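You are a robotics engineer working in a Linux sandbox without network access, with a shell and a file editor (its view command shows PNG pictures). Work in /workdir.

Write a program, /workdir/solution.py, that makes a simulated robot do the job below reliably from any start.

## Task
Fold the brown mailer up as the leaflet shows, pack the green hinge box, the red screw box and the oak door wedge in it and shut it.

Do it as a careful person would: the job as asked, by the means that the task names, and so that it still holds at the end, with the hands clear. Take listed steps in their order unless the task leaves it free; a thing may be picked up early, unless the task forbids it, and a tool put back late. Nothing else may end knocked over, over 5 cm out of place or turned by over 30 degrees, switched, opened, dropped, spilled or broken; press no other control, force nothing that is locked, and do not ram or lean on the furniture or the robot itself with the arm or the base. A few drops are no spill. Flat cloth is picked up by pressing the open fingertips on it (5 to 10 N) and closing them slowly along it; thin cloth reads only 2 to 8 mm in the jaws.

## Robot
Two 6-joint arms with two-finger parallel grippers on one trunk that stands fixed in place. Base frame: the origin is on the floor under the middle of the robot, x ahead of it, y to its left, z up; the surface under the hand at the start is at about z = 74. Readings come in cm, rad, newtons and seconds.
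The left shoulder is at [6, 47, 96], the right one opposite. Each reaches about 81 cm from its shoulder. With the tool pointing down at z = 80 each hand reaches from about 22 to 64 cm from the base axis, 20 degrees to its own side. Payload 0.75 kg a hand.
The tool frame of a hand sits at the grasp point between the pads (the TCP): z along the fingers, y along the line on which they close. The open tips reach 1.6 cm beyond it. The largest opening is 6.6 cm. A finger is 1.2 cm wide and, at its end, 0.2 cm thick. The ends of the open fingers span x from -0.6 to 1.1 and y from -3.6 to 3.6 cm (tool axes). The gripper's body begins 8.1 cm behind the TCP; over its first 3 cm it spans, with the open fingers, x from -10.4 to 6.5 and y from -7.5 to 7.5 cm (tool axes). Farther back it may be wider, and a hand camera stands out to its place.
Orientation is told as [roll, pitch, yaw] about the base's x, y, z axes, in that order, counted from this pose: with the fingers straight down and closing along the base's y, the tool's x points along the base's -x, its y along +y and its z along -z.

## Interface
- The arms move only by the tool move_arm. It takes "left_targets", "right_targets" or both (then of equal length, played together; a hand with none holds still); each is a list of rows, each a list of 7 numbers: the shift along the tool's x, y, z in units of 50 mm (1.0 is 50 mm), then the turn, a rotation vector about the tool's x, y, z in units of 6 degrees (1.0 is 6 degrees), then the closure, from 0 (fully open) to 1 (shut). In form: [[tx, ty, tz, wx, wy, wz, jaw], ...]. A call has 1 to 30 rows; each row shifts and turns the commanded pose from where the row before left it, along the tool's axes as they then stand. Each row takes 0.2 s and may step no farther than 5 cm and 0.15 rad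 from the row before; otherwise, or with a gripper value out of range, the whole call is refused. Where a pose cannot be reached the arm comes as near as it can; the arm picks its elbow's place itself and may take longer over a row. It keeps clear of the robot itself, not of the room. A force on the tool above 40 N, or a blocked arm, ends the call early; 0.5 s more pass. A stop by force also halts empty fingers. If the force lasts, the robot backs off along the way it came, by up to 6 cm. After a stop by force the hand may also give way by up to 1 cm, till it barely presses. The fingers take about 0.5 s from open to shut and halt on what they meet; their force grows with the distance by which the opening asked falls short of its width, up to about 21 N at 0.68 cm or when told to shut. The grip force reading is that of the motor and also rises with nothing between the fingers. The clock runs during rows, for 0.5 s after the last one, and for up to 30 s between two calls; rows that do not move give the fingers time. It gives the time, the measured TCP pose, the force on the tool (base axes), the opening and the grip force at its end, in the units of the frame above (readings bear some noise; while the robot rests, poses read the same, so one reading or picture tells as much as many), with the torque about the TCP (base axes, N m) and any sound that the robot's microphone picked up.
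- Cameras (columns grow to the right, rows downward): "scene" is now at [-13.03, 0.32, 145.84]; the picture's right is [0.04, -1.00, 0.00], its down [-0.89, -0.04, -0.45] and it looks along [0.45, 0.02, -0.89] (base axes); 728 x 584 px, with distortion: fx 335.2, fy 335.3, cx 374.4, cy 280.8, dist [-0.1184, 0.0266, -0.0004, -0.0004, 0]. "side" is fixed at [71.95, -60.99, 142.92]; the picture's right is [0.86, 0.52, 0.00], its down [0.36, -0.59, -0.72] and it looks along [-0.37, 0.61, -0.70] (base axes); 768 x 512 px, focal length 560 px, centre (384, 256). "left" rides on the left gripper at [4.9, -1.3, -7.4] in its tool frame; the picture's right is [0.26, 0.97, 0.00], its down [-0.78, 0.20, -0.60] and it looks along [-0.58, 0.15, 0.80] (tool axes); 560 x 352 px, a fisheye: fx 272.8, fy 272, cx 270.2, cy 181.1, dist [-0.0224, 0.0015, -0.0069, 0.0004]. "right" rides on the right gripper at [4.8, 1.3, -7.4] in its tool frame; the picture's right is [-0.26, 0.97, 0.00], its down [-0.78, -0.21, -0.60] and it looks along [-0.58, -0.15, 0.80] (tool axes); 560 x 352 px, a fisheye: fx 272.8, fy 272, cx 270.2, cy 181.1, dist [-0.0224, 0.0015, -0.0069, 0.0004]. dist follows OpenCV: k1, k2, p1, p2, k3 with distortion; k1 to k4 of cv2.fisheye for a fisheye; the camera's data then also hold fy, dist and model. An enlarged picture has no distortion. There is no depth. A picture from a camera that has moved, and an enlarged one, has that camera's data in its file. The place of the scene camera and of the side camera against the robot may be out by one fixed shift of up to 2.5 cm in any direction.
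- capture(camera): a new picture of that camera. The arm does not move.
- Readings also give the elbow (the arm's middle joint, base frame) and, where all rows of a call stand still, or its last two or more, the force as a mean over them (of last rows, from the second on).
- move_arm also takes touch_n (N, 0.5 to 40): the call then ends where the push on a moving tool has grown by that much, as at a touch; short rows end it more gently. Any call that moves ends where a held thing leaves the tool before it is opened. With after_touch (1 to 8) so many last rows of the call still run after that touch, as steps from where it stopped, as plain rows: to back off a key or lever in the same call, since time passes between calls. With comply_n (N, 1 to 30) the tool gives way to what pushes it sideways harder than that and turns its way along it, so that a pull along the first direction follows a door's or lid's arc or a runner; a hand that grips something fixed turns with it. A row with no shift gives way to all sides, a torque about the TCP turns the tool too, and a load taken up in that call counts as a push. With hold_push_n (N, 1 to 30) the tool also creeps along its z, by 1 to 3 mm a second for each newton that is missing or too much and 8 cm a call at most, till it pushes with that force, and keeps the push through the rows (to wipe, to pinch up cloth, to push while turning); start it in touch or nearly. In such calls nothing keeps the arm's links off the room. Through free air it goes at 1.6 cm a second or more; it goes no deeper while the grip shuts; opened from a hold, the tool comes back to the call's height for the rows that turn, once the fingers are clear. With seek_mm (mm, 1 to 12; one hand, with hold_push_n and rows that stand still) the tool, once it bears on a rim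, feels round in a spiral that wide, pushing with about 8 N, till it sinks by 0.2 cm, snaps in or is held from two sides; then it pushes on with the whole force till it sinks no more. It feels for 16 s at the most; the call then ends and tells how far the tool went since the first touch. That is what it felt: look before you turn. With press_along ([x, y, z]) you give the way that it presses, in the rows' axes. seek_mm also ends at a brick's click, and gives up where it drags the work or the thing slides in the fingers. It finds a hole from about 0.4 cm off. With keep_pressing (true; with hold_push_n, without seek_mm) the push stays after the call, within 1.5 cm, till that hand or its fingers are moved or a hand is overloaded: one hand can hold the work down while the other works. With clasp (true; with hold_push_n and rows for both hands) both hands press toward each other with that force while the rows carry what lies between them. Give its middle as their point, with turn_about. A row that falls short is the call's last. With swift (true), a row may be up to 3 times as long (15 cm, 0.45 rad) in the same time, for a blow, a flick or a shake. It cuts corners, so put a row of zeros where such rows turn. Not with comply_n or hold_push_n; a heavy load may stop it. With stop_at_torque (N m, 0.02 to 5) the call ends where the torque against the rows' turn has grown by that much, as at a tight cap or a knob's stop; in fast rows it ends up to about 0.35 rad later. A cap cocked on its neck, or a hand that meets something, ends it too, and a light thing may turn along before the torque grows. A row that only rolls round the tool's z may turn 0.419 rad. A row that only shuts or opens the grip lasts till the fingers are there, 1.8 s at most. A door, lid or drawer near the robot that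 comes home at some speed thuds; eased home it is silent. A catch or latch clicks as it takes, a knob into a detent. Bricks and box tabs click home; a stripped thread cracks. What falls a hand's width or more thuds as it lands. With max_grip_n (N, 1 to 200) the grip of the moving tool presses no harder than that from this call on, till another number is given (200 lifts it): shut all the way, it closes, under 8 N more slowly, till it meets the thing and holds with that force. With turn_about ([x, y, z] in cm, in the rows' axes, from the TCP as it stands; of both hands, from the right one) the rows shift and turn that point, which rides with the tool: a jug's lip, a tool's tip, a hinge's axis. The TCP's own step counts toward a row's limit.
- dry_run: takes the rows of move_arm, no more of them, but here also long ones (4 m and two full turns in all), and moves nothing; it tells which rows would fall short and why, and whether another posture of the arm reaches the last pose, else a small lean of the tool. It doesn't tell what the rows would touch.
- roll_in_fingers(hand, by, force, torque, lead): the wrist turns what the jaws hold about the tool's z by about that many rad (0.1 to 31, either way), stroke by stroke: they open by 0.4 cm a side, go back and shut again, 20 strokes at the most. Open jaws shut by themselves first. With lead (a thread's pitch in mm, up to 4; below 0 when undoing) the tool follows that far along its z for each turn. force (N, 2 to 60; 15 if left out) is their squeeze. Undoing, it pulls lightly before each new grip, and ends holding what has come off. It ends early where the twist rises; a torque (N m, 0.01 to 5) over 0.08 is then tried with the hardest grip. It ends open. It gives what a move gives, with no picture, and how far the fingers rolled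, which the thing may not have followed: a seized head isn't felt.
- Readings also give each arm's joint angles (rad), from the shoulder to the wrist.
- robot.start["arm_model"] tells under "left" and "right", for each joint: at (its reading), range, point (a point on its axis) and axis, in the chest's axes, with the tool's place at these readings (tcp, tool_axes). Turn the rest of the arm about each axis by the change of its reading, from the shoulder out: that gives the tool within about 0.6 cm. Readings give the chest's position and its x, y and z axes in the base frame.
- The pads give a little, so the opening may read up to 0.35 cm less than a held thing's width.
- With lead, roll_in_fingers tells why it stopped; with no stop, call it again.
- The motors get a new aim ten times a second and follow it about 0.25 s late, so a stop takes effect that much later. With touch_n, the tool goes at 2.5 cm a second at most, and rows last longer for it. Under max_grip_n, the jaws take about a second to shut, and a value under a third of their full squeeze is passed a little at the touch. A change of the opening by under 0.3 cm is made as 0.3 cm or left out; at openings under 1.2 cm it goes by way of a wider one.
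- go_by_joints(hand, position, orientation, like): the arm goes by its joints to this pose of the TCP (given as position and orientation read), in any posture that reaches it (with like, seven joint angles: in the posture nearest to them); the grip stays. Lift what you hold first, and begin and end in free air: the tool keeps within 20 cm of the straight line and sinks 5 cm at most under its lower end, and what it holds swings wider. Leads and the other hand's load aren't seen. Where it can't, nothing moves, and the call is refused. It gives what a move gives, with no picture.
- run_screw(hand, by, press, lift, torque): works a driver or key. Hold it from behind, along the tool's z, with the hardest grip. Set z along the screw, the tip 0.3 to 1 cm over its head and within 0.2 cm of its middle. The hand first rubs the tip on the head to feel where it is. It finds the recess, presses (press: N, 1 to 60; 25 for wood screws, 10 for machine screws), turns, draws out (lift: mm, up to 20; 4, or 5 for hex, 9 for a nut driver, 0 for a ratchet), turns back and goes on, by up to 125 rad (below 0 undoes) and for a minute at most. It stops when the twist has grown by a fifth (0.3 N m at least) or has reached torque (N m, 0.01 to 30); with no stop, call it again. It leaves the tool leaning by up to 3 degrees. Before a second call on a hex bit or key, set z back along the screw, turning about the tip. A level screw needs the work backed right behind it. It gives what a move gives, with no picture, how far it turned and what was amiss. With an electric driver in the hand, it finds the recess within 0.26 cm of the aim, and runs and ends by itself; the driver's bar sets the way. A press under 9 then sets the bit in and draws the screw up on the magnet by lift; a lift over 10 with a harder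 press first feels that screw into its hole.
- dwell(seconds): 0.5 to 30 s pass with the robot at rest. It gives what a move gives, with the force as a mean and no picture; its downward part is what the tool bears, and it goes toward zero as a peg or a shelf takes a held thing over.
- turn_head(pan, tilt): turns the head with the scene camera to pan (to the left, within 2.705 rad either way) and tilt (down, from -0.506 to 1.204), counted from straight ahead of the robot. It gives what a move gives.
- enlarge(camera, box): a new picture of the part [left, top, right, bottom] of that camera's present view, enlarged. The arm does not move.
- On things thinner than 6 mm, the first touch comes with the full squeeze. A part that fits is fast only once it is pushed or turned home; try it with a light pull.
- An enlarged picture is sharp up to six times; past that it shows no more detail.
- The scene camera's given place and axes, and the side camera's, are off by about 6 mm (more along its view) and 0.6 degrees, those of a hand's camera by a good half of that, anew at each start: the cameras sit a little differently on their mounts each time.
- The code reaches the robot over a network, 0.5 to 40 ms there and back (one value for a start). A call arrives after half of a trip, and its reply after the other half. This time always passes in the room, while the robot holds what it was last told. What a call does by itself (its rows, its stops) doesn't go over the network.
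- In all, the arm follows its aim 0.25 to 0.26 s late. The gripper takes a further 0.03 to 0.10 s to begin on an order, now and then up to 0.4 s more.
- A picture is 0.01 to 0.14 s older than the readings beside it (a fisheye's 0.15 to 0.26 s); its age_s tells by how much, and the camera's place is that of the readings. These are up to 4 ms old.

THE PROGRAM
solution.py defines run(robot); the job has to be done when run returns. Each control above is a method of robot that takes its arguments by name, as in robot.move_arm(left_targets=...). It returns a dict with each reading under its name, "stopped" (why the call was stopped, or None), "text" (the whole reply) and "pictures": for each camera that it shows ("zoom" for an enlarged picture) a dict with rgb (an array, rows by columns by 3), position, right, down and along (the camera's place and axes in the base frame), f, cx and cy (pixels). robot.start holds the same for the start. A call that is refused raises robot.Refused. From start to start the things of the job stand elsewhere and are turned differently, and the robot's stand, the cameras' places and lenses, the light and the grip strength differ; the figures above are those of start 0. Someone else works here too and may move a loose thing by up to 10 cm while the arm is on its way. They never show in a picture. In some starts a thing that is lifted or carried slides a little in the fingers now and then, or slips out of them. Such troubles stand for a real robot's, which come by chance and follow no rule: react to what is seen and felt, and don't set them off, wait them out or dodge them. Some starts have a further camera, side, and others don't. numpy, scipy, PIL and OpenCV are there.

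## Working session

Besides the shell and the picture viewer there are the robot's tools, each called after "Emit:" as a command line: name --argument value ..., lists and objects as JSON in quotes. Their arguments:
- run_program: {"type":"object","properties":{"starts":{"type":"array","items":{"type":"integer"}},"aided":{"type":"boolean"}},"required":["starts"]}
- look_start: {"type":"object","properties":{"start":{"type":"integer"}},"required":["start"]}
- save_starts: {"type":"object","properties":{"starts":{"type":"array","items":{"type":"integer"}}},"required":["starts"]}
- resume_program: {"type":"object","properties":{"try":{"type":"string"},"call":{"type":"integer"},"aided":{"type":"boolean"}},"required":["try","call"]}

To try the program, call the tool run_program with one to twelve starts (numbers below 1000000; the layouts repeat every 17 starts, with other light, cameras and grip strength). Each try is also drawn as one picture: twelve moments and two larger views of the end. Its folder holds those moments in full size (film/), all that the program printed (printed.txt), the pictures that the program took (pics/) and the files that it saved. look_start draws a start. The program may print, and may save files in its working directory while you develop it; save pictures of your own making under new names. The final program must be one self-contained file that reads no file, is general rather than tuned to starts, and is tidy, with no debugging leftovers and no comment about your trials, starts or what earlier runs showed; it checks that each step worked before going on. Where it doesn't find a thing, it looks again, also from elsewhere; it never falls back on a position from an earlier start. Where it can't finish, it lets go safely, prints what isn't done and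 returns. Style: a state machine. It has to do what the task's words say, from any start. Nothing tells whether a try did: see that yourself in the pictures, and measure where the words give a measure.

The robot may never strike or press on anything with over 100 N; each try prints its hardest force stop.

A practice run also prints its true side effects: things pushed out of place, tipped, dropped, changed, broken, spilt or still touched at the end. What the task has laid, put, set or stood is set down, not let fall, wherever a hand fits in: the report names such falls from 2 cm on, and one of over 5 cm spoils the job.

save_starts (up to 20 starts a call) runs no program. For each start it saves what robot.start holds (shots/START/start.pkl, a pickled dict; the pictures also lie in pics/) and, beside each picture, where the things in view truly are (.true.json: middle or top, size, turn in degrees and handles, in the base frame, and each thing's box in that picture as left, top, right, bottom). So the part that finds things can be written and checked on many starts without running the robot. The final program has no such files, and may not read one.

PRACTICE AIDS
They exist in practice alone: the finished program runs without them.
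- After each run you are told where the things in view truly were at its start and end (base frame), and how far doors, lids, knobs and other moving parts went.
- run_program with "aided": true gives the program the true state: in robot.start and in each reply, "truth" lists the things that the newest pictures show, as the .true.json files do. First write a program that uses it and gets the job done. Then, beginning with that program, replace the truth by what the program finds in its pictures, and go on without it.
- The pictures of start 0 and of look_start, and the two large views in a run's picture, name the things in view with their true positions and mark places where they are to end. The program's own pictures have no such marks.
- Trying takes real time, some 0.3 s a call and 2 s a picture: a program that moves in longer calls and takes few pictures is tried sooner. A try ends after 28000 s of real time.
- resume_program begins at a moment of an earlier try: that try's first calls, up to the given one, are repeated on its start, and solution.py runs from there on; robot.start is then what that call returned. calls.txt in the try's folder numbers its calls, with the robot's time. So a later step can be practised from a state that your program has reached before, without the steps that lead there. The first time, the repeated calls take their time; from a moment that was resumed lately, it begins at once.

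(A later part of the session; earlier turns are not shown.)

```bash
cd /workdir && for r in 019 020 023 030 032; do echo "=== $r"; cat runs/${r}_start6/solution.py; done
```

```text
=== 019
import sys; sys.path.insert(0,'/workdir')
from harness import *
def run(robot):
    e=Exp(robot); b=e.b; L,R=LEFT,RIGHT
    e.park(); M=e.look(); e.drag(M,Mailer(32,1,-90)); e.park(); M=e.look(); e.rep('after'); e.ck('dragged')
    H=aim(150,65); out=(1,0,0); Y=18.3; r=5.17
    A=aim(180,70,90)
    b.swing({R:[M.way(R,(2,18,6),H,4)],L:[M.way(L,(15,Y,6),A,6.5,out)]})
    zr=e.land(M,{R:((2,18,0.3),H,4,None)})[R]
    def hold(F): return M.way(R,(2,18,zr),H,4,push=(-F*0.5,0,-18))
    b.move({R:[hold(0)]}); M2=e.spy.mailer(); e.rep('held',M,R)
    for p,F in ((70,6),(70,9),(70,12),(70,15),(80,9),(80,12),(55,9),(55,12)):
        A=aim(180,p,90); M2=e.spy.mailer()
        z0=e.land(M2,{L:((14.4,Y,0),A,6.5,out)})[L]
        b.move({R:[hold(F/2),hold(F)],L:[M2.way(L,(13.6,Y,z0),A,6.5,out,(-F/2,0,-2)),M2.way(L,(13.6,Y,z0),A,6.5,out,(-F,0,0))]},step=0.4); e.rep(f'edge {p} {F}',M2,L,out)
        for t0,t1 in ((0,10),(10,19)):
            b.move({L:[M2.way(L,(WING_X+r*cos(t),Y,z0+r*sin(t)),A,6.5,out,vec(-cos(t),0,-sin(t))*F) for t in np.linspace(t0,t1,4)]},step=0.7); e.rep(f'   {t1}',M2,L,out)
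        b.move({R:[hold(0)],L:[M2.way(L,(14.4,Y,2),A,6.5,out)]})
=== 020
import sys; sys.path.insert(0,'/workdir')
from harness import *
def run(robot):
    e=Exp(robot,(19,'dragged')); b=e.b; L,R=LEFT,RIGHT; M=e.spy.mailer()
    H=aim(150,65); out=(1,0,0); Y=18.3; r=5.17; A=aim(180,78,90); F=13
    b.swing({R:[M.way(R,(1,18,6),H,4)],L:[M.way(L,(15,Y,6),A,6.5,out)]})
    z=e.land(M,{R:((1,18,0.3),H,4,None),L:((14.7,Y,0),A,6.5,out)}); z0=z[L]; M0=M
    def hold(F): return M0.way(R,(1,18,z[R]),H,4,push=(-F*0.5,0,-18))
    b.move({R:[hold(0)]}); M=e.spy.mailer()
    b.move({R:[hold(F/2),hold(F)],L:[M.way(L,(13.6,Y,z0),A,6.5,out,(-F/2,0,-2)),M.way(L,(13.6,Y,z0),A,6.5,out,(-F,0,0))]},step=0.4); e.rep('edge',M,L,out)
    for ts in ((3,7,12,18,24,30),(36,42,48,54,60)):
        Fs=[np.interp(t,[20,60],[F,6]) for t in ts]
        b.move({R:[hold(f*cos(t)) for t,f in zip(ts,Fs)],L:[M.way(L,(WING_X+r*cos(t),Y,z0+r*sin(t)),A,6.5,out,vec(-cos(t),0,-sin(t))*f) for t,f in zip(ts,Fs)]},step=0.7); e.rep(ts[-1],M,L,out)
    b.move({R:[hold(0)],L:[M.way(L,(11.5,Y,5),A,6.5,out),M.way(L,(14.5,Y,8),A,6.5,out)]},step=1); e.rep('off',M,L,out); e.ck('wing')
    A=aim(180,40,-90); Y=15.7
    b.swing({L:[M.way(L,(19,Y,7),A,5,out)]}); M=e.spy.mailer()
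    b.move({L:[M.way(L,(15,Y,0.7),A,5,out),M.way(L,(13,Y,0.6),A,5,out)]},step=1.5)
    b.move({L:[M.way(L,(10.6,Y,0.8),A,5,out)]},step=0.7); e.rep('under',M,L,out)
    b.move({L:[M.way(L,(10.5,Y,1.5),A,0,out)]},step=0.15); b.grip(L,0); e.rep('pinch',M,L)
    b.picture(L); e.ck('pinch')
    H=aim(180,70)
    b.move({R:[M0.way(R,(1,18,5),aim(150,65),4)]}); b.swing({R:[M.way(R,(6,-2.5,5),H,4)]}); e.hold(M,R,(6,-2.5,0.3),H,4,18); e.look(); e.rep('held',M,L); e.ck('held')
    def at(th):
        w=np.interp(th,[0,110],[40,5]); t,s=Mailer(0,0,0,{'back wall':th,'right lid wing':w}).frames()['right lid wing']
        return M.way(L,t@vec(11.0,Y,0.15)+s-[0,0,74],t@aim(180+np.interp(th,[0,140],[0,25]),0,-90),0)
    for a,c in ((0,30),(30,60),(60,90),(90,105)):
        b.move({L:[at(t) for t in np.arange(a+5,c+1,5)]},step=1.2,turn_step=0.12); e.rep(c,M,L)
    e.view('side',M.origin+[0,0,5],130)
    b.move({L:[at(t) for t in np.arange(100,54,-5)]},step=1.2,turn_step=0.12); e.rep('back',M,L); e.ck('half')
=== 023
import sys; sys.path.insert(0,'/workdir')
from harness import *
def run(robot):
    e=Exp(robot,(20,'pinch')); b=e.b; L,R=LEFT,RIGHT; M=e.spy.mailer(); out=(1,0,0); Y=15.7
    H=aim(90,66)
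    b.move({R:[M.way(R,(1,18,5),aim(150,65),4)]}); b.swing({R:[M.way(R,(-1,-3.8,5),H,4)]}); e.hold(M,R,(-1,-3.8,0.3),H,4,16); M=e.look(); e.rep('held',M,L)
    def at(th,F=0):
        w=np.interp(th,[0,110],[40,5]); t,s=Mailer(0,0,0,{'back wall':th,'right lid wing':w}).frames()['right lid wing']
        return M.way(L,t@vec(10.8,Y,0.15)+s-[0,0,74],t@aim(180+np.interp(th,[0,140],[0,25]),0,-90),0,push=about_x(th)@vec(0,0,F))
    for a,c in ((0,40),(40,80),(80,100),(100,110)):
        b.move({L:[at(t,1+t/50) for t in np.arange(a+5,c+1,5)]},step=1.2,turn_step=0.12); e.rep(c,M,L)
    e.view('side',M.origin+[0,0,5],130)
    b.move({L:[at(t) for t in np.arange(105,49,-5)]},step=1.5,turn_step=0.14); e.rep('back',M,L)
    w=at(50)._replace(gap=5); b.grip(L,5); b.move({L:[w._replace(p=w.p-7*w.R[:,2])],R:[M.way(R,(-1,-3.8,6),H,4)]})
    M=e.look(); e.rep('free'); e.ck('lifted')
    e.drag(M,Mailer(38,0,-90),tip=(9,0,0.3)); M=e.look(); e.rep('dragged'); e.ck('back1')
    H=aim(90,47)
    def push(th,X,r,az,p,F=0): return M.way(L,about_x(th)@vec(X,r,-0.45)+[0,FLOOR_Y,0.15],aim(180+az,p),push=about_x(th)@vec(0,0,F))
    b.move({L:[M.way(L,(19,3,8),aim(180,80))]})
    b.swing({L:[push(36,17,11,5,6)],R:[M.way(R,(-1,-4.3,5),H,4)]}); e.hold(M,R,(-1,-4.3,0.3),H,4,16); M=e.look()
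    b.move({L:[push(38,6,11,8,6)]}); e.rep('in',M,L)
    T=table([(45,6,11,10,6,0),(65,6,9,18,12,1.5),(90,6,6.2,22,22,4),(110,6,5.2,22,30,5.5),(125,6,5,22,33,7),(145,6,5,22,36,9)])
    for k in range(0,len(T),3):
        b.move({L:[push(*t) for t in T[k:k+3]]},step=1.0,turn_step=0.12); e.look('side'); e.rep(T[k:k+3][-1,0],M,L)
    e.view('side',M.origin+[0,0,5],130)
    b.move({L:[push(*t[:5]) for t in T[:8:-1]]+[push(65,6,6.5,22,22),push(65,17,7,22,22)]},step=1.5); e.rep('back',M,L)
    b.move({R:[M.way(R,(-1,-6,6),H,4)]}); e.park(); e.look(); e.rep('done'); e.ck('back2')
=== 030
import sys; sys.path.insert(0,'/workdir')
from harness import *
def run(robot):
    e=Exp(robot,(23,'back1')); b=e.b; L,R=LEFT,RIGHT; M=e.spy.mailer()
    H=aim(90,45)
    def push(th,X,r,az,p,F=0): return M.way(L,about_x(th)@vec(X,r,-0.45)+[0,FLOOR_Y,0.15],aim(180+az,p),push=about_x(th)@vec(0,0,F))
    b.move({L:[M.way(L,(19,3,8),aim(180,80))]})
    b.swing({L:[push(30,17,11,5,8)],R:[M.way(R,(-1,-4.3,5),H,4)]}); z=e.land(M,{R:((-1,-4.5,0.3),H,4,None)})[R]; M0=M
    b.move({R:[M0.way(R,(-1,-4.5,z),H,4,push=(0,0,-12))]}); M=e.look()
    b.move({L:[push(33,6,11,8,8)]})
    T=table([(45,6,11,10,6,0),(65,6,9,18,12,1.5),(90,6,6.2,22,22,4),(110,6,5.4,22,30,5),(125,6,5.4,22,33,7),(150,6,5.4,22,38,11)])
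    b.move({L:[push(*t) for t in T]},step=1.0,turn_step=0.12); e.rep('top',M,L); b.robot.dwell(seconds=8); e.look('side'); e.rep('dwelt',M,L)
    b.move({L:[push(*t[:5]) for t in T[:10:-1]]+[push(70,6,6,22,25),push(70,17,7,22,25)]},step=1.5); e.rep('off')
    b.move({R:[M0.way(R,(-1,-4.5,z),H,4,push=(0,0,-7)),M0.way(R,(-1,-0.5,z),H,4,push=(0,0,-7))]},step=1); e.rep('drag')
    b.move({R:[M0.way(R,(-1,-1,z),H,4),M0.way(R,(-1,-1.5,5),H,4),M0.way(R,(5,-4,8),H,4)]}); M=e.look(); e.rep('lift'); e.ck('back2')
    out=(0,-1,0); H=aim(180,44); ht=(8.9,1.5,0.3); F=8; X=-4; r=6.25
    def way(X,u,z,lean=8,g=6.5,push=(0,0,0)): return M.way(L,(X,-FLOOR_Y-u,z),about_y(lean)@aim(90,78,-90),g,out,push)
    b.swing({R:[M.way(R,(14,0,10),H,2),M.way(R,(8.9,1.5,3),H,2)],L:[way(14,4,9),way(X,7.4,5)]})
    z=e.land(M,{R:(ht,H,2,None),L:((X,-13,0),about_y(8)@aim(90,78,-90),6.5,out)}); z0=z[L]; M0=M
    def hold(F): return M0.way(R,(*ht[:2],z[R]),H,2,push=(0,-F*0.3,-16))
    b.move({R:[hold(0)]}); M=e.look()
    b.move({R:[hold(F/2),hold(F)],L:[way(X,r,z0,push=(0,F/2,-2)),way(X,r,z0,push=(0,F,0))]},step=0.4); e.rep('edge',M,L,out)
    ts=np.arange(6,73,6); Fs=[np.interp(t,[30,70],[F,5]) for t in ts]
    b.move({R:[hold(f*cos(t)) for t,f in zip(ts,Fs)],L:[way(X,r*cos(t),z0+r*sin(t),push=vec(0,cos(t),-sin(t))*f) for t,f in zip(ts,Fs)]},step=0.7); e.rep(ts[-1],M,L,out)
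    b.robot.dwell(seconds=4)
    b.move({R:[hold(0)],L:[way(X,5,4.5),way(-3,7.2,3,12),way(-2.5,7.2,1,15)]},step=1); e.look('side'); e.rep('seat',M,L,out)
    T=table([(25,5.3,1,6.5,0),(45,3.8,2.7,6.5,2),(73,1.25,4.2,6.5,3.5),(90,0.1,4.7,3,4),(110,-1.5,4.5,2.5,5),(125,-2.6,4.0,2.5,7),(150,-4.1,2.6,2.5,10)])
    for k in range(0,len(T),5):
        b.move({L:[way(-2,u,z,18,g,vec(0,sin(t),cos(t))*f) for t,u,z,g,f in T[k:k+5]]},step=0.8); e.rep(T[k:k+5][-1,0],M,L,out)
    b.robot.dwell(seconds=8); e.view('side',M.origin+[0,0,5],130); e.rep('dwelt',M,L,out)
    b.move({L:[way(-2,u,z,18,3.5) for t,u,z,g,f in T[:9:-1]]+[way(-2,2.2,9,18,3.5)]},step=1.5); e.look('side'); e.rep('off')
    b.move({R:[M0.way(R,(*ht[:2],z[R]),H,2),M0.way(R,(10,1.5,3),H,2),M0.way(R,(16,0,10),H,2)]}); e.park(); e.look(); e.rep('done');  e.view('side',M.origin+[0,0,5],130); e.rep('done'); e.ck('front')
=== 032
import sys; sys.path.insert(0,'/workdir')
from harness import *
def run(robot):
    e=Exp(robot,(30,'back2')); b=e.b; L,R=LEFT,RIGHT; M=e.spy.mailer()
    out=(0,-1,0); H=aim(180,44); ht=(8.9,1.5,0.3); F=8; X=-4; r=6.25
    def way(X,u,z,lean=0,g=6.5,push=(0,0,0)): return M.way(L,(X,-FLOOR_Y-u,z),about_y(lean)@aim(90,78,-90),g,out,push)
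    e.go({R:M.way(R,(8.9,1.5,3),H,2),L:way(X,7.4,3)}); M=e.look(); e.rep('there')
    z=e.land(M,{R:(ht,H,2,None),L:((X,-13,0),aim(90,78,-90),6.5,out)}); z0=z[L]; M0=M
    def hold(F): return M0.way(R,(*ht[:2],z[R]),H,2,push=(0,-F*0.3,-16))
    b.move({R:[hold(0)]}); M=e.look()
    b.move({R:[hold(F/2),hold(F)],L:[way(X,r,z0,push=(0,F/2,-2)),way(X,r,z0,push=(0,F,0))]},step=0.4); e.look('side'); e.rep('edge',M,L,out)
    ts=np.r_[3,np.arange(7,73,6)]; Fs=[np.interp(t,[30,70],[F,5]) for t in ts]
    b.move({R:[hold(f*cos(t)) for t,f in zip(ts,Fs)],L:[way(X,r*cos(t),z0+r*sin(t),push=vec(0,cos(t),-sin(t))*f) for t,f in zip(ts,Fs)]},step=0.7); e.rep(ts[-1],M,L,out)
    b.robot.dwell(seconds=4)
    b.move({R:[hold(0)],L:[way(X,5,4.5),way(-3,7.2,3,12),way(-2.5,7.2,1,15)]},step=1); e.look('side'); e.rep('seat',M,L,out)
    T=table([(25,5.3,1,6.5,0),(45,3.8,2.7,6.5,2),(73,1.25,4.2,6.5,3.5),(90,0.1,4.7,3,4),(110,-1.5,4.5,2.5,5),(125,-2.6,4.0,2.5,7),(150,-4.1,2.6,2.5,10)])
    for k in range(0,len(T),5):
        b.move({L:[way(-2,u,z,18,g,vec(0,sin(t),cos(t))*f) for t,u,z,g,f in T[k:k+5]]},step=0.8); e.rep(T[k:k+5][-1,0],M,L,out)
    b.robot.dwell(seconds=8); e.view('side',M.origin+[0,0,5],130); e.rep('dwelt',M,L,out)
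    b.move({L:[way(-2,u,z,18,3.5) for t,u,z,g,f in T[:9:-1]]+[way(-2,2.2,9,18,3.5)]},step=1.5); e.look('side'); e.rep('off')
    b.move({R:[M0.way(R,(*ht[:2],z[R]),H,2),M0.way(R,(10,1.5,3),H,2)]}); e.park(); e.look(); e.rep('done');  e.view('side',M.origin+[0,0,5],130); e.rep('done'); e.ck('front')
```

```bash
cd /workdir && cat ex_ear.py; echo ==== 034; cat runs/034_start6/solution.py; echo ==== ex_side; cat ex_side.py; for r in 040 045 046 047 049; do echo "=== $r"; cat runs/${r}_start6/solution.py; done
```

```text
from harness import *
EAS={1:aim(180,33),-1:aim(184,38)}
def earway(M,h,s,phi,wall,outer,r=3.3,hh=1.5,F=0):
    w=vec(0,s*cos(wall),sin(wall)); n=vec(0,-s*sin(wall),cos(wall)); X=vec(1,0,0)
    d=cos(phi)*X+sin(phi)*n; t=-sin(phi)*X+cos(phi)*n
    tip=vec(EAR_X,s*FLOOR_Y,0.15)+hh*w+r*d-0.25*t; tip[2]=1.6
    g=np.clip(outer-s*tip[1],0,6.5)
    return M.way(h,tip,EAS[s],g,(0,-s,0),push=F*t*[1,1,0])
def ear_ways(M,h,s,wall):
    f=(0,-s,0); EA=EAS[s]
    pre=[M.way(h,(16.5,s*8.4,2.0),EA,0.9,f),M.way(h,(12.6,s*8.4,1.6),EA,0.9,f)]
    T=table([(0,wall,9.3,0),(45,wall,9.3,1),(100,wall,9.2,2),(125,wall+4,7.4,1.5),(150,88,5.85,0)],10)
    go=[earway(M,h,s,t,w,o,F=F) for t,w,o,F in T]
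    back=[M.way(h,(x,s*5.85,1.6),EA,g,(0,s,0)) for x,g in ((6.5,2.6),(7.2,3.3),(9,3.5),(12,3.5),(16.5,3.5))]
    return pre,go,back
if __name__=='__main__':
    from srch import score
    for s,nm in ((-1,'front'),(1,'back')):
        for k,phi,wall in ((0,0,79),(1,0,79),(6,45,79),(12,100,79),(15,130,83),(17,150,88)):
            M=Mailer(38,0,-90,{'front wall':84,'back wall':79,'lid':-10,nm+' wall':wall,f'right {nm} ear':phi})
            a,b,c=ear_ways(M,RIGHT,s,79); print(nm,phi,score(M,{RIGHT:(a+b)[k],LEFT:M.way(LEFT,(2,-1.2,0.3),aim(180,74),2.5)})[1])
==== 034
import sys; sys.path.insert(0,'/workdir')
from ex_ear import *
def run(robot):
    e=Exp(robot,(32,'front')); b=e.b; L,R=LEFT,RIGHT; M=e.spy.mailer()
    H=aim(180,74); ht=(2,-1.7,0.3); g=1.8
    for h in (R,L):
        o=OTHER[h]
        e.go({o:M.way(o,(2,-1.7,9),H,g),h:ear_ways(M,h,-1,84)[0][0]}); M=e.look()
        z=e.land(M,{o:(ht,H,g,None)}); M0=M
        b.move({o:[M0.way(o,(*ht[:2],z[o]),H,g,push=(0,0,-12))]})
        for s,nm in ((-1,'front'),(1,'back')):
            M=e.look(); e.rep(nm); wall=M.folds[nm+' wall']; f=(0,-s,0)
            pre,go,back=ear_ways(M,h,s,wall)
            b.move({h:pre})
            for k in range(0,len(go),4):
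                b.move({h:go[k:k+4]},step=0.8); e.look(); e.rep(k,M,h,f)
            b.robot.dwell(seconds=8); e.view('scene',M.origin+[0,0,5],80); e.rep('dwelt',M,h,f); 
            b.move({h:back},step=0.8); e.look(); e.rep('off')
        b.move({o:[M0.way(o,(*ht[:2],z[o]),H,g),M0.way(o,(2,-1.7,9),H,g)]}); M=e.look(); e.rep('up')
    e.park(); e.look(); e.rep('done');  e.view('scene',M.origin+[0,0,5],80); e.ck('ears')
==== ex_side
from harness import *
OUT=(1,0,0)
def dirx(a): return vec(cos(a),0,sin(a))
def strip(beta,delta,a,off=0.2):
    p=vec(FLOOR_X,0,0.15)+6.31*dirx(beta)+0.68*dirx(beta+delta/2)
    return p+a*dirx(beta+delta)-off*dirx(beta+delta+90)
def SA(p,lean=0): return aim(180,p,90)@about_y(lean)
def both(f): return {h:f(h) for h in HANDS}
def curl(e,M,F=8,top=55):
    b=e.b; A=SA(78); r=6.0; H=16.4
    e.go(both(lambda h:M.way(h,(23.7,0,3),A,6.5,OUT))); M=e.look()
    z=e.land(M,both(lambda h:((23.7,0,0),A,6.5,OUT)))
    def ways(ts,fs,down=0): return {h:[M.way(h,(H+r*cos(t),0,z[h]+r*sin(t)),A,6.5,OUT,-vec(cos(t),0,sin(t))*f-[0,0,down]) for t,f in zip(ts,fs)] for h in HANDS}
    b.move(ways([0],[F/2],2),step=0.4); b.move(ways([0],[F]),step=0.4)
    ts=np.r_[3,np.arange(7,top+1,6)]
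    b.move(ways(ts,[F]*len(ts)),step=0.7); e.look(); e.rep(ts[-1],M,RIGHT,OUT)
    b.robot.dwell(seconds=2); e.look(); e.rep(ts[-1],M,RIGHT,OUT)
    w=ways([top-10,top-20,top-30],[F*.6,F*.3,0])
    b.move({h:w[h]+[M.way(h,(25,0,3),A,6.5,OUT)] for h in HANDS},step=1); M=e.look(); e.rep('off')
    return M
LOW=(1,0,-1); UP=(-1,0,1)
RAISE=table([(0,14,4.8,0),(12,20,4.0,1),(30,28,3.2,1.5),(60,42,3,2),(90,55,3,3)],6)
def raise_ways(M,h,finger=LOW,T=RAISE,lean=-8):
    return [M.way(h,strip(be,de,a),SA(35,lean*min(1,be/60)),6.5,finger,F*dirx(be+de+90)) for be,de,a,F in T]
def roll_ways(M,h,lean=-8,be=90):
    out=[]
    for de,F,less in table([(55,3,0),(90,6,0.1),(135,8,0.3),(170,8,0.4),(180,5,0.5)],6):
        U=strip(be,de,3,0.15); Lo=vec(FLOOR_X+0.15,0,3.45); d=U-Lo; p=np.degrees(np.arctan2(-d[0],d[2])); A=SA(p,lean)
        out.append(M.way(h,(U+Lo)/2,A,np.linalg.norm(d)-less,None,F*SA(p)[:,2]))
    return out
if __name__=='__main__':
    from srch import score
    f={'front wall':84,'back wall':82,'lid':-10}|{f'{h} {n} ear':88 for h in HANDS for n in('front','back')}
    M=Mailer(40,0,-90,f)
    for lean in (-8,-4):
      print(lean,SA(90,lean)[:,2])
      for k in (0,8,15): print(score(M,both(lambda h:raise_ways(M,h,lean=lean)[k]))[1])
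      for k in (0,6,12,17,21): print(score(M,both(lambda h:roll_ways(M,h,lean)[k]),ignore=('ear',))[1])
def curl1(e,h,F=7,top=61,pitch=74,Y=-0.7,dwell=3):
    b=e.b; o=OTHER[h]; A=SA(pitch); r=6.0; H=16.4; M=e.spy.mailer()
    HA=aim(180,74); ht=(2,-1.7,0.3); g=1.8
    e.go({h:M.way(h,(23.7,Y,3),A,6.5,OUT),o:M.way(o,(2,-1.7,9),HA,g)}); M=M0=e.look()
    z=e.land(M,{h:((23.7,Y,0),A,6.5,OUT),o:(ht,HA,g,None)})
    def hold(f): return M0.way(o,(*ht[:2],z[o]),HA,g,push=(-0.4*f,0,-16))
    b.move({o:[hold(0)]}); M=e.look()
    def ways(ts,fs,down=0): return {o:[hold(f*cos(t)) for t,f in zip(ts,fs)],h:[M.way(h,(H+r*cos(t),Y,z[h]+r*sin(t)),A,6.5,OUT,-dirx(t)*f+dirx(t+90)*t/30-[0,0,down]) for t,f in zip(ts,fs)]}
    b.move(ways([0,0],[F/2,F],3),step=0.4); e.rep('edge',M,h,OUT)
    ts=np.r_[3,np.arange(7,top+1,6)]
    b.move(ways(ts,[F]*len(ts)),step=0.7); e.look(); e.rep(ts[-1],M,h,OUT)
    b.robot.dwell(seconds=dwell); e.look(); e.rep(ts[-1],M,h,OUT)
    w=ways([top-10,top-20,top-30],[F*.6,F*.3,0])
    b.move({h:w[h]+[M.way(h,(25,Y,3),A,6.5,OUT)],o:w[o]},step=1)
    b.move({o:[M0.way(o,(*ht[:2],z[o]),HA,g),M0.way(o,(2,-1.7,9),HA,g)]}); M=e.look(); e.rep('off')
    return M
HA=aim(180,74); HT=(2,-1.7,0.3); HG=1.8
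def stroke(e,h,M,z0,hold,F=7,top=49,pitch=74,Y=-0.7,dwell=3):
    b=e.b; o=OTHER[h]; A=SA(pitch); r=5.75; H=16.4
    def way(t,fx,fz): return M.way(h,(H+r*cos(t),Y,z0+r*sin(t)),A,6.5,OUT,(-fx,0,fz))
    seat=[(5,-2),(6,0),(6,0),(6,0),(4,-4),(4,-5),(F,-3)]
    b.move({h:[way(0,*s) for s in seat],o:[hold(s[0]) for s in seat]},step=0.4); e.rep('edge',M,h,OUT)
    ts=np.r_[1.5,4,np.arange(7,top+1,6)]
    b.move({h:[way(t,F,-F*sin(t)/cos(t)*0.8+min(t/15,1.5)) for t in ts]},step=0.7)
    b.robot.dwell(seconds=dwell); e.look(); e.rep(ts[-1],M,h,OUT)
    b.move({h:[way(top-10,F*.6,0),way(top-20,F*.3,0),way(top-30,0,0),M.way(h,(24.5,Y,2.5),A,6.5,OUT)],o:[hold(0)]},step=1)
UPT=table([(0,18,4.8,0),(5,35,4,1),(15,45,3.3,1.5),(35,50,3,2),(70,55,3,2.5)],5)
def side_up(e,h):
    b=e.b; o=OTHER[h]; M=e.spy.mailer(); Y=-0.7; A=SA(74)
    e.go({h:M.way(h,(23.5,Y,3),A,6.5,OUT),o:M.way(o,(2,-1.7,9),HA,HG)}); M=M0=e.look()
    z=e.land(M,{h:((23.3,Y,0),A,6.5,OUT),o:(HT,HA,HG,None)})
    def hold(f): return M0.way(o,(*HT[:2],z[o]),HA,HG,push=(-0.4*f,0,-16))
    b.move({o:[hold(0)]}); M=e.look()
    stroke(e,h,M,z[h],hold); M=e.look(); e.rep('off')
    if M.folds[h+' wall top']+M.folds[h+' inner wall']<8: raise Trouble('flat')
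    A=SA(48); b.move({h:[M.way(h,(24,0,1.2),A,6.5,LOW),M.way(h,(23,0,z[h]+0.25),A,6.5,LOW),M.way(h,(21.6,0,z[h]+0.25),A,6.5,LOW)]},step=1); e.rep('under',M,h,LOW)
    W=[M.way(h,strip(be,de,a),SA(np.interp(be,[35,70],[48,35])),np.interp(be,[35,70],[6.5,4.5]),LOW,F*dirx(be+de+90)) for be,de,a,F in UPT]
    for k in range(0,len(W),4):
        b.move({h:W[k:k+4]},step=0.8); e.look(); e.rep(UPT[k:k+4][-1,:2],M,h,LOW)
    b.robot.dwell(seconds=6); e.view('scene',M.origin+[0,0,5],130)
    b.move({h:W[:3:-2]+[M.way(h,(22,0,4),A,6.5,LOW),M.way(h,(26,0,5),A,6.5,LOW)]},step=1.2)
    b.move({o:[M0.way(o,(*HT[:2],z[o]),HA,HG),M0.way(o,(2,-1.7,9),HA,HG)]}); M=e.look(); e.rep('off')
ROLL=table([ # step, beta, delta, a, free, fx, fz, less
 (0,34,15,1.5,3,0,0,0),(4,60,22,1.5,3,2,-0.5,0),(8,88,40,1.5,2,4,-3,0),(11,88,65,1.4,1.2,2,-6,0),(14,86,95,1.4,0.8,0,-8,0),(18,86,130,1.5,0.4,0,-9,0.1),(21,87,155,1.8,0,0,-9,0.3),(24,90,180,2.6,0,0,-9,0.4)],1)
def roll2(M,h,lean=-8):
    out=[]
    for k,be,de,a,free,fx,fz,less in ROLL:
        U=strip(be,de,a,0.15); Lo=vec(FLOOR_X,0,0.15)+(6.31-a)*dirx(be)-(0.15+free)*dirx(be+90); d=U-Lo; p=np.degrees(np.arctan2(-d[0],d[2]))
        p=max(p,35); g=np.linalg.norm(d)
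        out.append(M.way(h,U+less/2*vec(sin(p),0,-cos(p)),SA(p,lean*min(1,k/8)),g-less,UP,(-fx,0,fz)))
    return out
ROLL3=table([ # step, beta, delta, a, free, fx, fz, less
 (0,34,15,3,3,0,0,0),(4,60,22,3,3,1.5,0.5,0),(8,86,40,3,1.5,2.5,-1.5,0),(11,88,70,2.8,0.4,2,-4,0),(14,88,100,2.8,0,0,-6,0),(18,88,135,3,0,0,-8,0.1),(22,89,165,3.4,0,0,-8,0.2),(24,90,180,3.8,0,0,-8,0.1)],1)
def roll3(M,h,lean=-8,T=ROLL3):
    out=[]
    for k,be,de,a,free,fx,fz,less in T:
        U=strip(be,de,a,0.15); Lo=vec(FLOOR_X,0,0.15)+(6.31-a)*dirx(be)-(0.15+free)*dirx(be+90); d=U-Lo; p=np.degrees(np.arctan2(-d[0],d[2]))
        p=max(p,35); g=min(6.5,np.linalg.norm(d))
        out.append(M.way(h,U+less/2*vec(sin(p),0,-cos(p)),SA(p,lean*min(1,k/8)),g-less,UP,(-fx,0,fz)))
    return out
ROLL4=table([ # step, beta, delta, a, pitch, lean, free, fx, fz
 (0,34,15,3,35,0,3,0,0),(4,60,22,3,35,0,3,1.5,0.5),(8,86,40,3,35,0,1.5,2.5,-1.5),(11,88,70,2.8,50,0,0.4,2,-4),(14,88,95,2.7,70,-3,0,0,-6),(17,88,115,2.8,81,-18,0,0,-7),(20,88,135,3,84,-24,-0.1,0,-8),(24,89,165,3.5,88,-25,-0.2,0,-8),(26,90,180,4.2,90,-25,-0.1,0,-8)],1)
def roll4(M,h,T=ROLL4):
    out=[]
    for k,be,de,a,p,lean,free,fx,fz in T:
        U=strip(be,de,a,0.15); g=np.clip((FLOOR_X+0.15+free-U[0])/sin(p),0,6.5) if k>=8 else 6.5
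        out.append(M.way(h,U,SA(p,lean),g,UP,(-fx,0,fz)))
    return out
=== 040
import sys; sys.path.insert(0,'/workdir')
from ex_side import *
def run(robot):
    e=Exp(robot,(34,'ears')); b=e.b; L,R=LEFT,RIGHT; M=e.spy.mailer()
    side_up(e,R); side_up(e,L); M=e.look()
    e.go(both(lambda h:M.way(h,(21,0,8),SA(35),5,UP))); M=e.look(); e.view('scene',M.origin+[0,0,5],130); e.rep('done'); e.ck('sides')
    T=table([(38,18,3,0),(60,35,3,2),(90,55,3,3)],6)
    W=both(lambda h:raise_ways(M,h,UP,T))
    for k in range(0,len(T),5):
        b.move({h:W[h][k:k+5] for h in HANDS},step=0.8); e.look(); e.rep(T[k:k+5][-1,:2],M,R,UP)
    e.view('scene',M.origin+[0,0,5],130); e.ck('up')
    W=both(lambda h:roll_ways(M,h))
    for k in range(0,len(W[R]),4):
        b.move({h:W[h][k:k+4] for h in HANDS},step=0.8,turn_step=0.06); e.view('scene',M.origin+[0,0,5],100); e.rep(k,M,R,UP)
=== 045
import sys; sys.path.insert(0,'/workdir')
from ex_side import *
def run(robot):
    e=Exp(robot,(40,'sides')); b=e.b; L,R=LEFT,RIGHT; M=Mailer(40.9,1.1,-95.7); FOOT[0]=66
    home={h:Way(*b.arms[h].pose(b.arms[h].q),b.arms[h].gap,NO_PUSH) for h in HANDS}
    A=aim(170,40)
    e.go({L:M.way(L,(5,15,18),A,0),R:M.way(R,(2,-1.7,9),HA,HG)}); e.hold(M,R,HT,HA,HG,14)
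    b.move({L:[M.way(L,(5,2,17),A,0)]},step=1); b.robot.dwell(seconds=5); e.look('side'); e.rep('pushed')
    b.move({L:[M.way(L,(5,14,18),A,0),M.way(L,(18,14,20),A,0)]},step=0.7); e.look('side'); e.rep('let')
    b.move({R:[M.way(R,HT,HA,HG),M.way(R,(2,-1.7,10),HA,HG)]}); M=e.look()
    e.go(both(lambda h:M.way(h,(21,0,8),SA(35),5,UP))); M=e.look(); e.rep('ready'); e.ck('ready')
    W=both(lambda h:roll3(M,h))
    for a,c in ((0,9),(9,12),(12,15),(15,19),(19,23),(23,25)):
        b.move({h:W[h][a:c] for h in HANDS},step=0.8,turn_step=0.06); e.look(); e.rep(ROLL3[c-1,1:3],M,R,UP)
    b.move({h:[W[h][-1]._replace(gap=0)]*3 for h in HANDS}); e.view('scene',M.origin+[0,0,5],70); e.rep('squeeze',M,R,UP)
    b.robot.dwell(seconds=4); e.rep('dwelt',M,R,UP); e.ck('squeezed')
    b.move({h:[W[h][-1]._replace(gap=3,push=NO_PUSH)]*3 for h in HANDS}); e.view('scene',M.origin+[0,0,5],70); e.rep('open',M,R,UP)
=== 046
import sys; sys.path.insert(0,'/workdir')
from ex_side import *
def run(robot):
    e=Exp(robot,(45,'ready')); b=e.b; L,R=LEFT,RIGHT; M=Mailer(39.7,1.6,-89.2); FOOT[0]=66
    W=both(lambda h:roll4(M,h)); 
    for a,c in ((0,9),(9,12),(12,15),(15,18),(18,21),(21,25),(25,27)):
        b.move({h:W[h][a:c] for h in HANDS},step=0.8,turn_step=0.06); e.look('side'); e.look(); e.rep(ROLL4[c-1,1:3],M,R,UP)
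    e.ck('rolled')
    b.move({h:[W[h][-1]._replace(gap=0.6)]*3 for h in HANDS}); e.view('scene',M.origin+[0,0,5],70); e.rep('squeeze',M,R,UP)
    b.robot.dwell(seconds=2); e.rep('dwelt',M,R,UP); e.ck('squeezed')
    b.move({h:[W[h][-1]._replace(gap=3,push=NO_PUSH)]*3 for h in HANDS}); e.view('scene',M.origin+[0,0,5],70); e.rep('open',M,R,UP)
=== 047
import sys; sys.path.insert(0,'/workdir')
from ex_side import *
def run(robot):
    e=Exp(robot,(46,'rolled')); b=e.b; L,R=LEFT,RIGHT; M=Mailer(39.8,1.5,-89.6); FOOT[0]=66
    A=SA(90,-25)
    def mv(z,g,F=0,n=1,x=9.28): b.move(both(lambda h:[M.way(h,(x,0,z),A,g,None,(0,0,-F))]*n),step=0.5); e.look(); e.rep((z,g,F),M,L)
    mv(2,1.3,0,2); mv(3,1.3); mv(3,0.9,0,2); mv(1,0.9,8); mv(1,0.7,8,2); mv(1,0.0,16,2); mv(1,1.3,0,2); print(e.spy.last['text'][:1500])
    mv(2,3,0,2); mv(9,3)
    M=e.look(); e.view('scene',M.origin+[0,0,5],70); e.ck('off')
    for h in HANDS:
        if M.folds[h+' inner wall']+M.folds[h+' wall top']>170:
            b.grip(h,0)
            for F in (0,5,10,15):
                b.move({h:[M.way(h,(9.0,0,6.7),A,0,None,(0,0,-F))]},step=0.7); t=e.spy.last['text']; e.look(); e.rep('press %d'%F,M,h)
            print(t)
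            b.move({h:[M.way(h,(9.0,0,9),A,0)]}); e.look(); e.rep('pressed')
    e.view('scene',M.origin+[0,0,5],70)
=== 049
import sys; sys.path.insert(0,'/workdir')
from ex_side import *
from ex_lid import *
def run(robot):
    e=Exp(robot,(47,'off')); b=e.b; L,R=LEFT,RIGHT; M=e.spy.mailer(); FOOT[0]=66
    b.move(both(lambda h:[M.way(h,(18,-1,12),SA(80,-25),3)]))
    for h in HANDS:
        A=aim(180,88); w=lambda z,F=0: M.way(h,(8.75,-2.2,z),A,2,None,(0,0,-F))
        e.go({h:w(9)}); M=e.look()
        for F in (0,8,16,20):
            b.move({h:[w(6.65,F)]},step=0.7); e.look(); e.rep('press %d'%F,M,h)
        b.move({h:[w(6.65),w(9),M.way(h,(19,-3,10),A,2)]})
    e.look('side'); M=e.look(); e.rep('pressed'); e.ck('pressed')
    B=M.folds['back wall']; lam0=B+M.folds['lid']; lam=66
    def hold(o):
        M=e.spy.mailer(); e.go({o:M.way(o,(2,-2,9),HA,HG)}); z=e.land(M,{o:((2,-2,0.3),HA,HG,None)})[o]; b.move({o:[M.way(o,(2,-2,z),HA,HG,push=(0,0,-14))]})
        return lambda: b.move({o:[M.way(o,(2,-2,z),HA,HG),M.way(o,(2,-2,9),HA,HG)]})
    let=hold(R); M=e.look()
    e.go({L:tuck_pinch(M,L,B,lam0,0,6,6)})
    b.move({L:[tuck_pinch(M,L,B,lam0,0,6)]}); b.grip(L,0); e.look('side'); e.rep('pinched',M,L)
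    b.move({L:[tuck_pinch(M,L,B,l,0,0) for l in np.linspace(lam0,lam,4)]}); e.look('side'); e.rep('back',M,L)
    for ps in ((10,20,30,40,50,60),(70,80,90),(100,110,115)):
        b.move({L:[tuck_pinch(M,L,B,lam,p) for p in ps]},step=1); e.look('side'); e.rep(ps[-1],M,L)
    b.robot.dwell(seconds=4); e.view('side',M.origin+[0,0,10],130); e.rep('dwelt')
    b.move({L:[tuck_pinch(M,L,B,lam+8,p) for p in (100,85,70,55)]},step=1.5,turn_step=0.14)
    b.move({L:[tuck_pinch(M,L,B,lam+8,55,4)]*2+[tuck_pinch(M,L,B,lam+8,55,4,8)]}); M=e.look('side'); e.rep('tuck'); e.ck('tuck')
    for h in (L,R):
        if h==R: let(); e.go({R:M.way(R,(22,0,14),aim(180,40),0)}); let=hold(L); e.look('side'); M=e.look()
        B=M.folds['back wall']; lam=B+M.folds['lid']
        A=aim(185,35)
        w=wing_push(M,h,B,lam,0,2.5,A=A); e.go({h:w._replace(p=w.p-5*w.R[:,2])}); b.move({h:[w]})
        for ps in ((0,15,30),(45,60,75),(90,105,120)):
            b.move({h:[wing_push(M,h,B,lam+np.interp(p,[0,30,90],[0,10,0]),p,F=min(p/20,3),A=A) for p in ps]},step=0.8); e.look('side'); e.rep(ps[-1],M,h)
        b.robot.dwell(seconds=3)
        b.move({h:[wing_push(M,h,B,lam,p,A=A) for p in (100,80,60)]+[wing_push(M,h,B,lam,60,4,A=A)]},step=1.5); M=e.look('side'); e.rep('wing')
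    let(); M=e.look(); lam=M.folds['back wall']+M.folds['lid']
    e.go(both(lambda h:wing_push(M,h,B,lam,55,2.5))); M=e.look(); e.view('scene',M.origin+[0,0,10],100); e.rep('ready'); e.ck('flaps')
    for T in (((lam,60,0),(lam,80,2),(lam+3,100,4)),((90,100,4),(100,100,4),(110,100,4)),((120,100,4),(130,98,4),(138,98,4),(145,96,4))):
        b.move(both(lambda h:[wing_push(M,h,B,l,p,F=F) for l,p,F in T]),step=0.8); e.look('side'); e.look(); e.rep(T[-1],M,R)
    b.robot.dwell(seconds=3)
    b.move(both(lambda h:[wing_push(M,h,B,145,90,4)]),step=0.8); M=e.look(); e.view('scene',M.origin+[0,0,10],100); e.rep('wings in'); e.ck('wingsin')
```

```bash
cd /workdir && cat ex_lid.py; for r in 056 058 059 060; do echo "=== $r"; cat v/s$r.py; done
```

```text
from harness import *
def on(panel,folds,X,Y,off=0):
    t,s=Mailer(0,0,0,folds).frames()[panel]; return t@vec(X,Y,0.15-off)+s-[0,0,74],t
def fo(B,lam,w=0,tk=0): return {'back wall':B,'lid':lam-B,'right lid wing':w,'left lid wing':w,'tuck flap':tk}
RA=aim(180,72)
def ridge(M,h,z=6.6,X=9.55,F=0,g=4,Y=0): return M.way(h,(X,Y,z),RA,g,None,(-0.15*F,0,-F))
def tuck_pinch(M,h,B,lam,phi,g=0,back=0,ga=10,roll=-90,X=6.3,s=3.1):
    p,t=on('tuck flap',fo(B,lam,0,phi),X,TUCK_Y+s); A=t@aim(180+ga,0,roll); return M.way(h,p-back*A[:,2],A,g)
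def wing_pinch(M,h,B,lam,phi,g=0,back=0,ga=70,out=0,F=0):
    p,t=on('right lid wing',fo(B,lam,phi),WING_X+2.8,LID_Y+6.8,out); A=t@aim(180+ga,0,90); return M.way(h,p-back*A[:,2],A,g,None,(0,0,-F))
def tuck_push(M,h,B,lam,phi,off=0.15,F=0,A=aim(115,42),X=-1,s=3.0):
    p,t=on('tuck flap',fo(B,lam,0,phi),X,TUCK_Y+s,off); return M.way(h,p,A,0,None,F*t[:,2])
BOX={'front wall':89}|{f'{h} {n}':90 for h in HANDS for n in('front ear','back ear','outer wall','wall top','inner wall')}
def trace(h,items,others=None,skip=(),foot=62,lim=1.3):
    from srch import ARMS
    arm=ARMS[h]; q=None; Q=[]; worst={}
    for M,w in items:
        q=arm.posture(w) if q is None else arm.solve(w,q,60)
        if q is None: return 'fail %d'%len(Q)
        Q.append(q); qs={h:q}; gs={h:w.gap}
        if others: o=others(M); qs[OTHER[h]]=ARMS[OTHER[h]].posture(o); gs[OTHER[h]]=o.gap
        if any(v is None for v in qs.values()): return 'other fails'
        for k,v in clear(ARMS,qs,gs,M,foot).items():
            if not any(s in f'{k[0]}/{k[1]}' for s in skip): worst[k]=min(worst.get(k,9),v)
    Q=np.array(Q); return ' '.join(f'q{j}[{Q[:,j].min():.1f},{Q[:,j].max():.1f}]' for j in (2,3,4,5))+' '+report(worst,lim)
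def vgrip(M,h,B,lam,phi,pitch,s=3.2,more=0,F=0,X=0,roll=90,up=0):
    Lo,t=on('tuck flap',fo(B,lam,0,phi),X,TUCK_Y+s,0.15); C,tl=on('lid',fo(B,lam),X,TUCK_Y,0.15)
    d=vec(0,sin(pitch),cos(pitch)); g=(C-Lo)@tl[:,2]/(d@tl[:,2]); A=aim(90,pitch,roll)
    return M.way(h,Lo+g*d-up*A[:,2],A,min(6.5,g+more),(0,1,0),F*t[:,2])
def backer(M,h,back=0,z=3.5,lean=20,pitch=78,F=0,X=2.5):
    return M.way(h,(X,6.4+back,z),about_y(lean)@aim(-90,pitch,180),6.5,None,(0,-F,0))
def backer2(M,h,back=0,z=4.5,az=208,pitch=35,F=0,X=0):
    return M.way(h,(X,6.25+back,z),aim(az,pitch,90),0,None,(0,-F,0))
def wing_pinch(M,h,B,lam,phi,g=0,back=0,ga=78,out=0,F=0,v=7.2):
    p,t=on('right lid wing',fo(B,lam,phi),WING_X+2.8,LID_Y+v,out); A=t@aim(180+ga,0,90); return M.way(h,p-back*A[:,2],A,g,None,(0,0,-F))
def vgrip2(M,h,B,lam,phi,pitch,more=0,F=0,s=3.3,X=0,off=0.15,az=90,down=0):
    Lo,t=on('tuck flap',fo(B,lam,0,phi),X,TUCK_Y+s,off); C,tl=on('lid',fo(B,lam),X,TUCK_Y,0.15)
    A=aim(az,pitch,-90); d=A[:,1]*np.sign(A[2,1]); g=(C-Lo)@tl[:,2]/(d@tl[:,2])
    return M.way(h,Lo,A,np.clip(g+more,0,6.5),(0,0,-1),F*t[:,2]+down*tl[:,2])
=== 056
import sys; sys.path.insert(0,'/workdir')
from ex_side import *
from ex_lid import *
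def run(robot):
    e=Exp(robot,(49,'pressed')); b=e.b; L,R=LEFT,RIGHT; FOOT[0]=66
    e.look('side'); M=e.look(); B=90; lam=M.folds['back wall']+M.folds['lid']
    def W(h,l,p,g=0,back=0,F=0,out=0): return wing_pinch(M,h,B,l,p,g,back,F=F,out=out)
    p0={h:M.folds[h+' lid wing'] for h in HANDS}
    e.go(both(lambda h:W(h,lam,p0[h],4,5)))
    b.move(both(lambda h:[W(h,lam,p0[h],4)]),step=1.2)
    b.move(both(lambda h:[W(h,lam,p0[h],0)]*3))
    b.move(both(lambda h:[W(h,lam,p) for p in range(20,93,12)]+[W(h,l,92) for l in (98,106,114,122)]),step=1,turn_step=0.08)
    M=Mailer(36.5,-1,-90)
    b.move(both(lambda h:[W(h,122,92)]+[W(h,l,91) for l in (130,138,143,148)]),step=1,turn_step=0.08); e.look('side'); e.rep('down',M,R)
    b.robot.dwell(seconds=5)
    b.move(both(lambda h:[W(h,137,89,0)]),step=1); b.move(both(lambda h:[W(h,137,89,2.2)]*3)); e.look('side'); e.rep('open',M,R)
    b.move(both(lambda h:[W(h,137,89,2.2,4.5),W(h,135,80,2.2,7,out=4)]),step=1.5); e.look('side'); M=e.look(); e.rep('wings in'); e.ck('wingsin')
    if e.spy.truth['brown mailer']['tilt']>3: return
    def H(z=6.6,F=0,X=8.8): return M0.way(R,(X,2.0,z),aim(180,72),3.5,None,(-0.12*F,0,-F))
    M0=M; lam=138
    e.go({R:H(8,X=11.5),L:tuck_pinch(M,L,B,lam,0,6,6,ga=0)}); e.look('side'); M=M0=e.look(); e.rep('pre'); lam=M.folds['back wall']+M.folds['lid']
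    b.move({R:[H(7.6),H(6.7),H(6.7,5),H(6.7,14)]},step=0.7); M=e.look(); e.rep('hold',M,R)
    if M.tip(b.arms[R])[2]<6: return
    def T(p,g=0,back=0): return tuck_pinch(M,L,B,lam,p,g,back,ga=0,X=6.4)
    b.move({L:[T(0,6)]}); b.grip(L,0)
    b.move({L:[T(p) for p in range(12,105,10)]},step=1); b.robot.dwell(seconds=5); e.look('side'); e.rep('rolled',M,L)
    b.move({L:[T(p) for p in (90,75,60,48)]},step=1.5,turn_step=0.14)
    b.grip(L,2.5); b.move({L:[T(48,2.5,4),T(48,2.5,9)]})
    b.move({R:[H(6.6,X=9.1),H(8,X=10),H(9,X=14)]},step=1); e.look('side'); M=e.look(); e.rep('tuck'); e.ck('tuck'); lam=M.folds['back wall']+M.folds['lid']
    def V(l,p,pi,more=0,F=0,up=0): return vgrip(M,L,B,l,p,pi,more=more,F=F,X=-1,roll=-90,up=up,s=3.5)
    def K(back,F=0): return backer2(M,R,back,az=203,pitch=40,X=0.8,F=F)
    e.go({R:K(2.5),L:V(lam,48,88,0.5,up=3)}); b.move({R:[K(0.1)]},step=1); M=e.look(); e.rep('backed',M,R); e.ck('backed')
    for S,f in ((((lam,48,88,0.3,0),(max(lam,138),60,85,0,1)),1),(((139,75,80,0,2),(140,90,75,0,4)),3),(((141,103,70,0,5),(142,116,65,0,6)),4),(((148,116,62,0,6),(153,116,60,0,6)),4),(((158,114,58,0,5),(163,110,55,0,4)),3)):
        b.move({L:[V(*s) for s in S],R:[K(0.1,f)]},step=0.6); e.look('side'); e.view('side',M.origin+[0,0,8],110); e.rep(S[-1],M,L,(0,-1,0))
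    e.ck('tuckin')
    b.move({L:[V(163,110,55,2),V(163,110,55,2),V(163,110,55,2,up=5)],R:[K(0.1),K(2.5)]},step=1); e.look('side'); M=e.look(); e.view('side',M.origin+[0,0,7],110); e.rep('in')
=== 058
import sys; sys.path.insert(0,'/workdir')
from ex_side import *
from ex_lid import *
def run(robot):
    e=Exp(robot,(56,'wingsin')); b=e.b; L,R=LEFT,RIGHT; FOOT[0]=66
    M=M0=e.spy.mailer(); B=90; lam=128
    def H(z=6.6,F=0,X=8.8): return M0.way(R,(X,2.4,z),aim(180,70),3.5,None,(-0.12*F,0,-F))
    e.go({R:H(8,X=11.5),L:tuck_pinch(M,L,B,lam,0,6,6,ga=0)})
    b.move({R:[H(7.6),H(6.7),H(6.7,5),H(6.7,14)]},step=0.7); M=e.look(); e.rep('hold',M,R)
    if M.tip(b.arms[R])[2]<6: return
    def T(p,g=0,back=0): return tuck_pinch(M,L,B,lam,p,g,back,ga=0,X=6.4)
    b.move({L:[T(0,6)]}); b.grip(L,0)
    b.move({L:[T(p) for p in range(12,105,10)]},step=1); b.robot.dwell(seconds=5)
    b.move({L:[T(p) for p in (90,75,60,48)]},step=1.5,turn_step=0.14)
    b.grip(L,2.5); b.move({L:[T(48,2.5,4),T(48,2.5,9)]}); e.look('side'); M=e.look(); e.rep('tuck')
    def V(l,p,pi,more=0,F=0,down=0,off=0.15): return vgrip2(M,L,B,l,p,pi,more,F,X=1,off=off,down=down)
    e.go({L:V(lam,47,52,2,off=2.2)}); e.ck('tuck'); b.move({L:[V(lam,47,54,2,off=0.5)]},step=1)
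    for S in (((130,52,56,2,1),(134,62,57,1.8,2)),((136,74,56,1.5,2.5),(138,85,55,1.2,3)),((140,98,55,0.6,3.5),(141,106,55,0.1,4),(141,114,54,-0.1,4,1)),((146,114,50,-0.1,4,2),(151,114,46,-0.1,4,2)),((155,113,43,-0.1,4,2),(159,112,40,-0.1,4,2))):
        b.move({L:[V(*s) for s in S]},step=0.6); e.look('side'); e.view('side',M.origin+[0,0,8],110); e.rep(S[-1],M,L,(0,0,-1)); print('   want',on('tuck flap',fo(B,S[-1][0],0,S[-1][1]),1,TUCK_Y+3.3,0.15)[0])
    e.ck('tuckin')
    w=V(159,112,40); b.move({L:[w,w._replace(p=w.p-3*w.R[:,2]),w._replace(p=w.p-6*w.R[:,2])]},step=1); e.look('side'); M=e.look(); e.view('side',M.origin+[0,0,7],110); e.rep('in'); e.ck('in')
=== 059
import sys; sys.path.insert(0,'/workdir')
from ex_side import *
from ex_lid import *
def run(robot):
    e=Exp(robot,(58,'in')); b=e.b; L,R=LEFT,RIGHT; FOOT[0]=66
    M=M0=e.spy.mailer(); B=90
    def H(z=6.6,F=0,X=8.8): return M0.way(R,(X,2.4,z),aim(180,70),3.5,None,(-0.12*F,0,-F))
    def P(l,F=0,off=0.15):
        p,t=on('lid',fo(B,l),1,LID_Y+9.3,off); return M.way(L,p,aim(90,65,-90),0,None,(0,0,-F))
    e.go({L:P(156,off=2.5)})
    for S in (((156,0),(162,2),(168,3)),((174,4),(180,5)),((183,7),)):
        b.move({L:[P(*s) for s in S]},step=0.6); e.look('side'); e.rep(S[-1],M,L)
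    b.move({R:[H(6.6,X=9.1),H(8,X=10),H(10,X=16)]},step=1)
    b.robot.dwell(seconds=6); e.look('side'); e.rep('dwelt',M,L)
    b.move({L:[P(180),P(180,off=1),P(180,off=4)]},step=0.7); e.look('side'); e.rep('off',M,L)
    e.park(); b.robot.dwell(seconds=20); e.look('side'); e.look(); e.rep('later'); e.view('side',M.origin+[0,0,4],90); e.view('scene',M.origin+[0,0,4],70)
=== 060
import sys; sys.path.insert(0,'/workdir')
from ex_side import *
from ex_lid import *
def run(robot):
    e=Exp(robot,(49,'pressed')); b=e.b; L,R=LEFT,RIGHT; FOOT[0]=66
    e.park(); e.look('side'); M=e.look(); e.rep('start')
    for name,h,X,tilt in (('green hinge box',L,4.5,-12),('oak door wedge',R,5.0,-12),('red screw box',R,0.55,0)):
        t=e.spy.truth[name]; w=t['size'][1]; print(t); a=b.arms[h]
        opts=[]
        for yaw in (t['yaw'],t['yaw']+180):
            A=aim(yaw,106); W=Way(vec(*t['centre'][:2],74.45)-A[:,2]*TIP+A[:,2]*[0.45,0.45,0],A,6.59,NO_PUSH); q=a.posture(W)
            if q is not None: opts.append((min(score_ for score_ in [min(clear(b.arms,{h:q},{h:6.59},None,66).values())])<0.5,abs(q[5]-SIGN[h]*1.0),W)); print(yaw,q)
        W=min(opts,key=lambda o:o[:2])[2]
        e.go({h:W._replace(p=W.p+[0,0,6])}); b.picture(h)
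        b.move({h:[W]},step=1.2); b.grip(h,0); print('width',a.width,a.pose()[0]-W.p)
        b.move({h:[W._replace(p=W.p+[0,0,5],gap=0)]},carrying=True); print('width',a.width); b.picture(h)
        M=e.look(); A=about_y(tilt)@aim(-90,106); z=0.3+0.45+w/2*sin(abs(tilt))
        def P(dz,g=0,dx=0): return M.way(h,vec(X+dx,0.4+0.13,z)+dz*vec(sin(tilt),0,cos(tilt)),A,g)
        e.go({h:P(9)}); b.picture(h); print('width',a.width)
        b.move({h:[P(1),P(0.1)]},step=1.2,carrying=True); e.look('side'); e.rep('down',M,h); print(e.spy.truth[name])
        g=a.width+0.7
        b.play({h:[(a.q,g,NO_PUSH)]*4}); e.look(); e.rep('open',M,h); print(e.spy.truth[name])
        b.move({h:[P(9,g)]},step=1.5); e.park(h); M=e.look(); e.rep('out'); t=e.spy.truth[name]; print((t['centre']-M.origin)@M.axes,wrap(t['yaw']-M.yaw,180),t['tilt'])
    e.view('scene',M.origin+[0,0,4],70); e.view('side',M.origin+[0,0,4],110); e.ck('packed')
```

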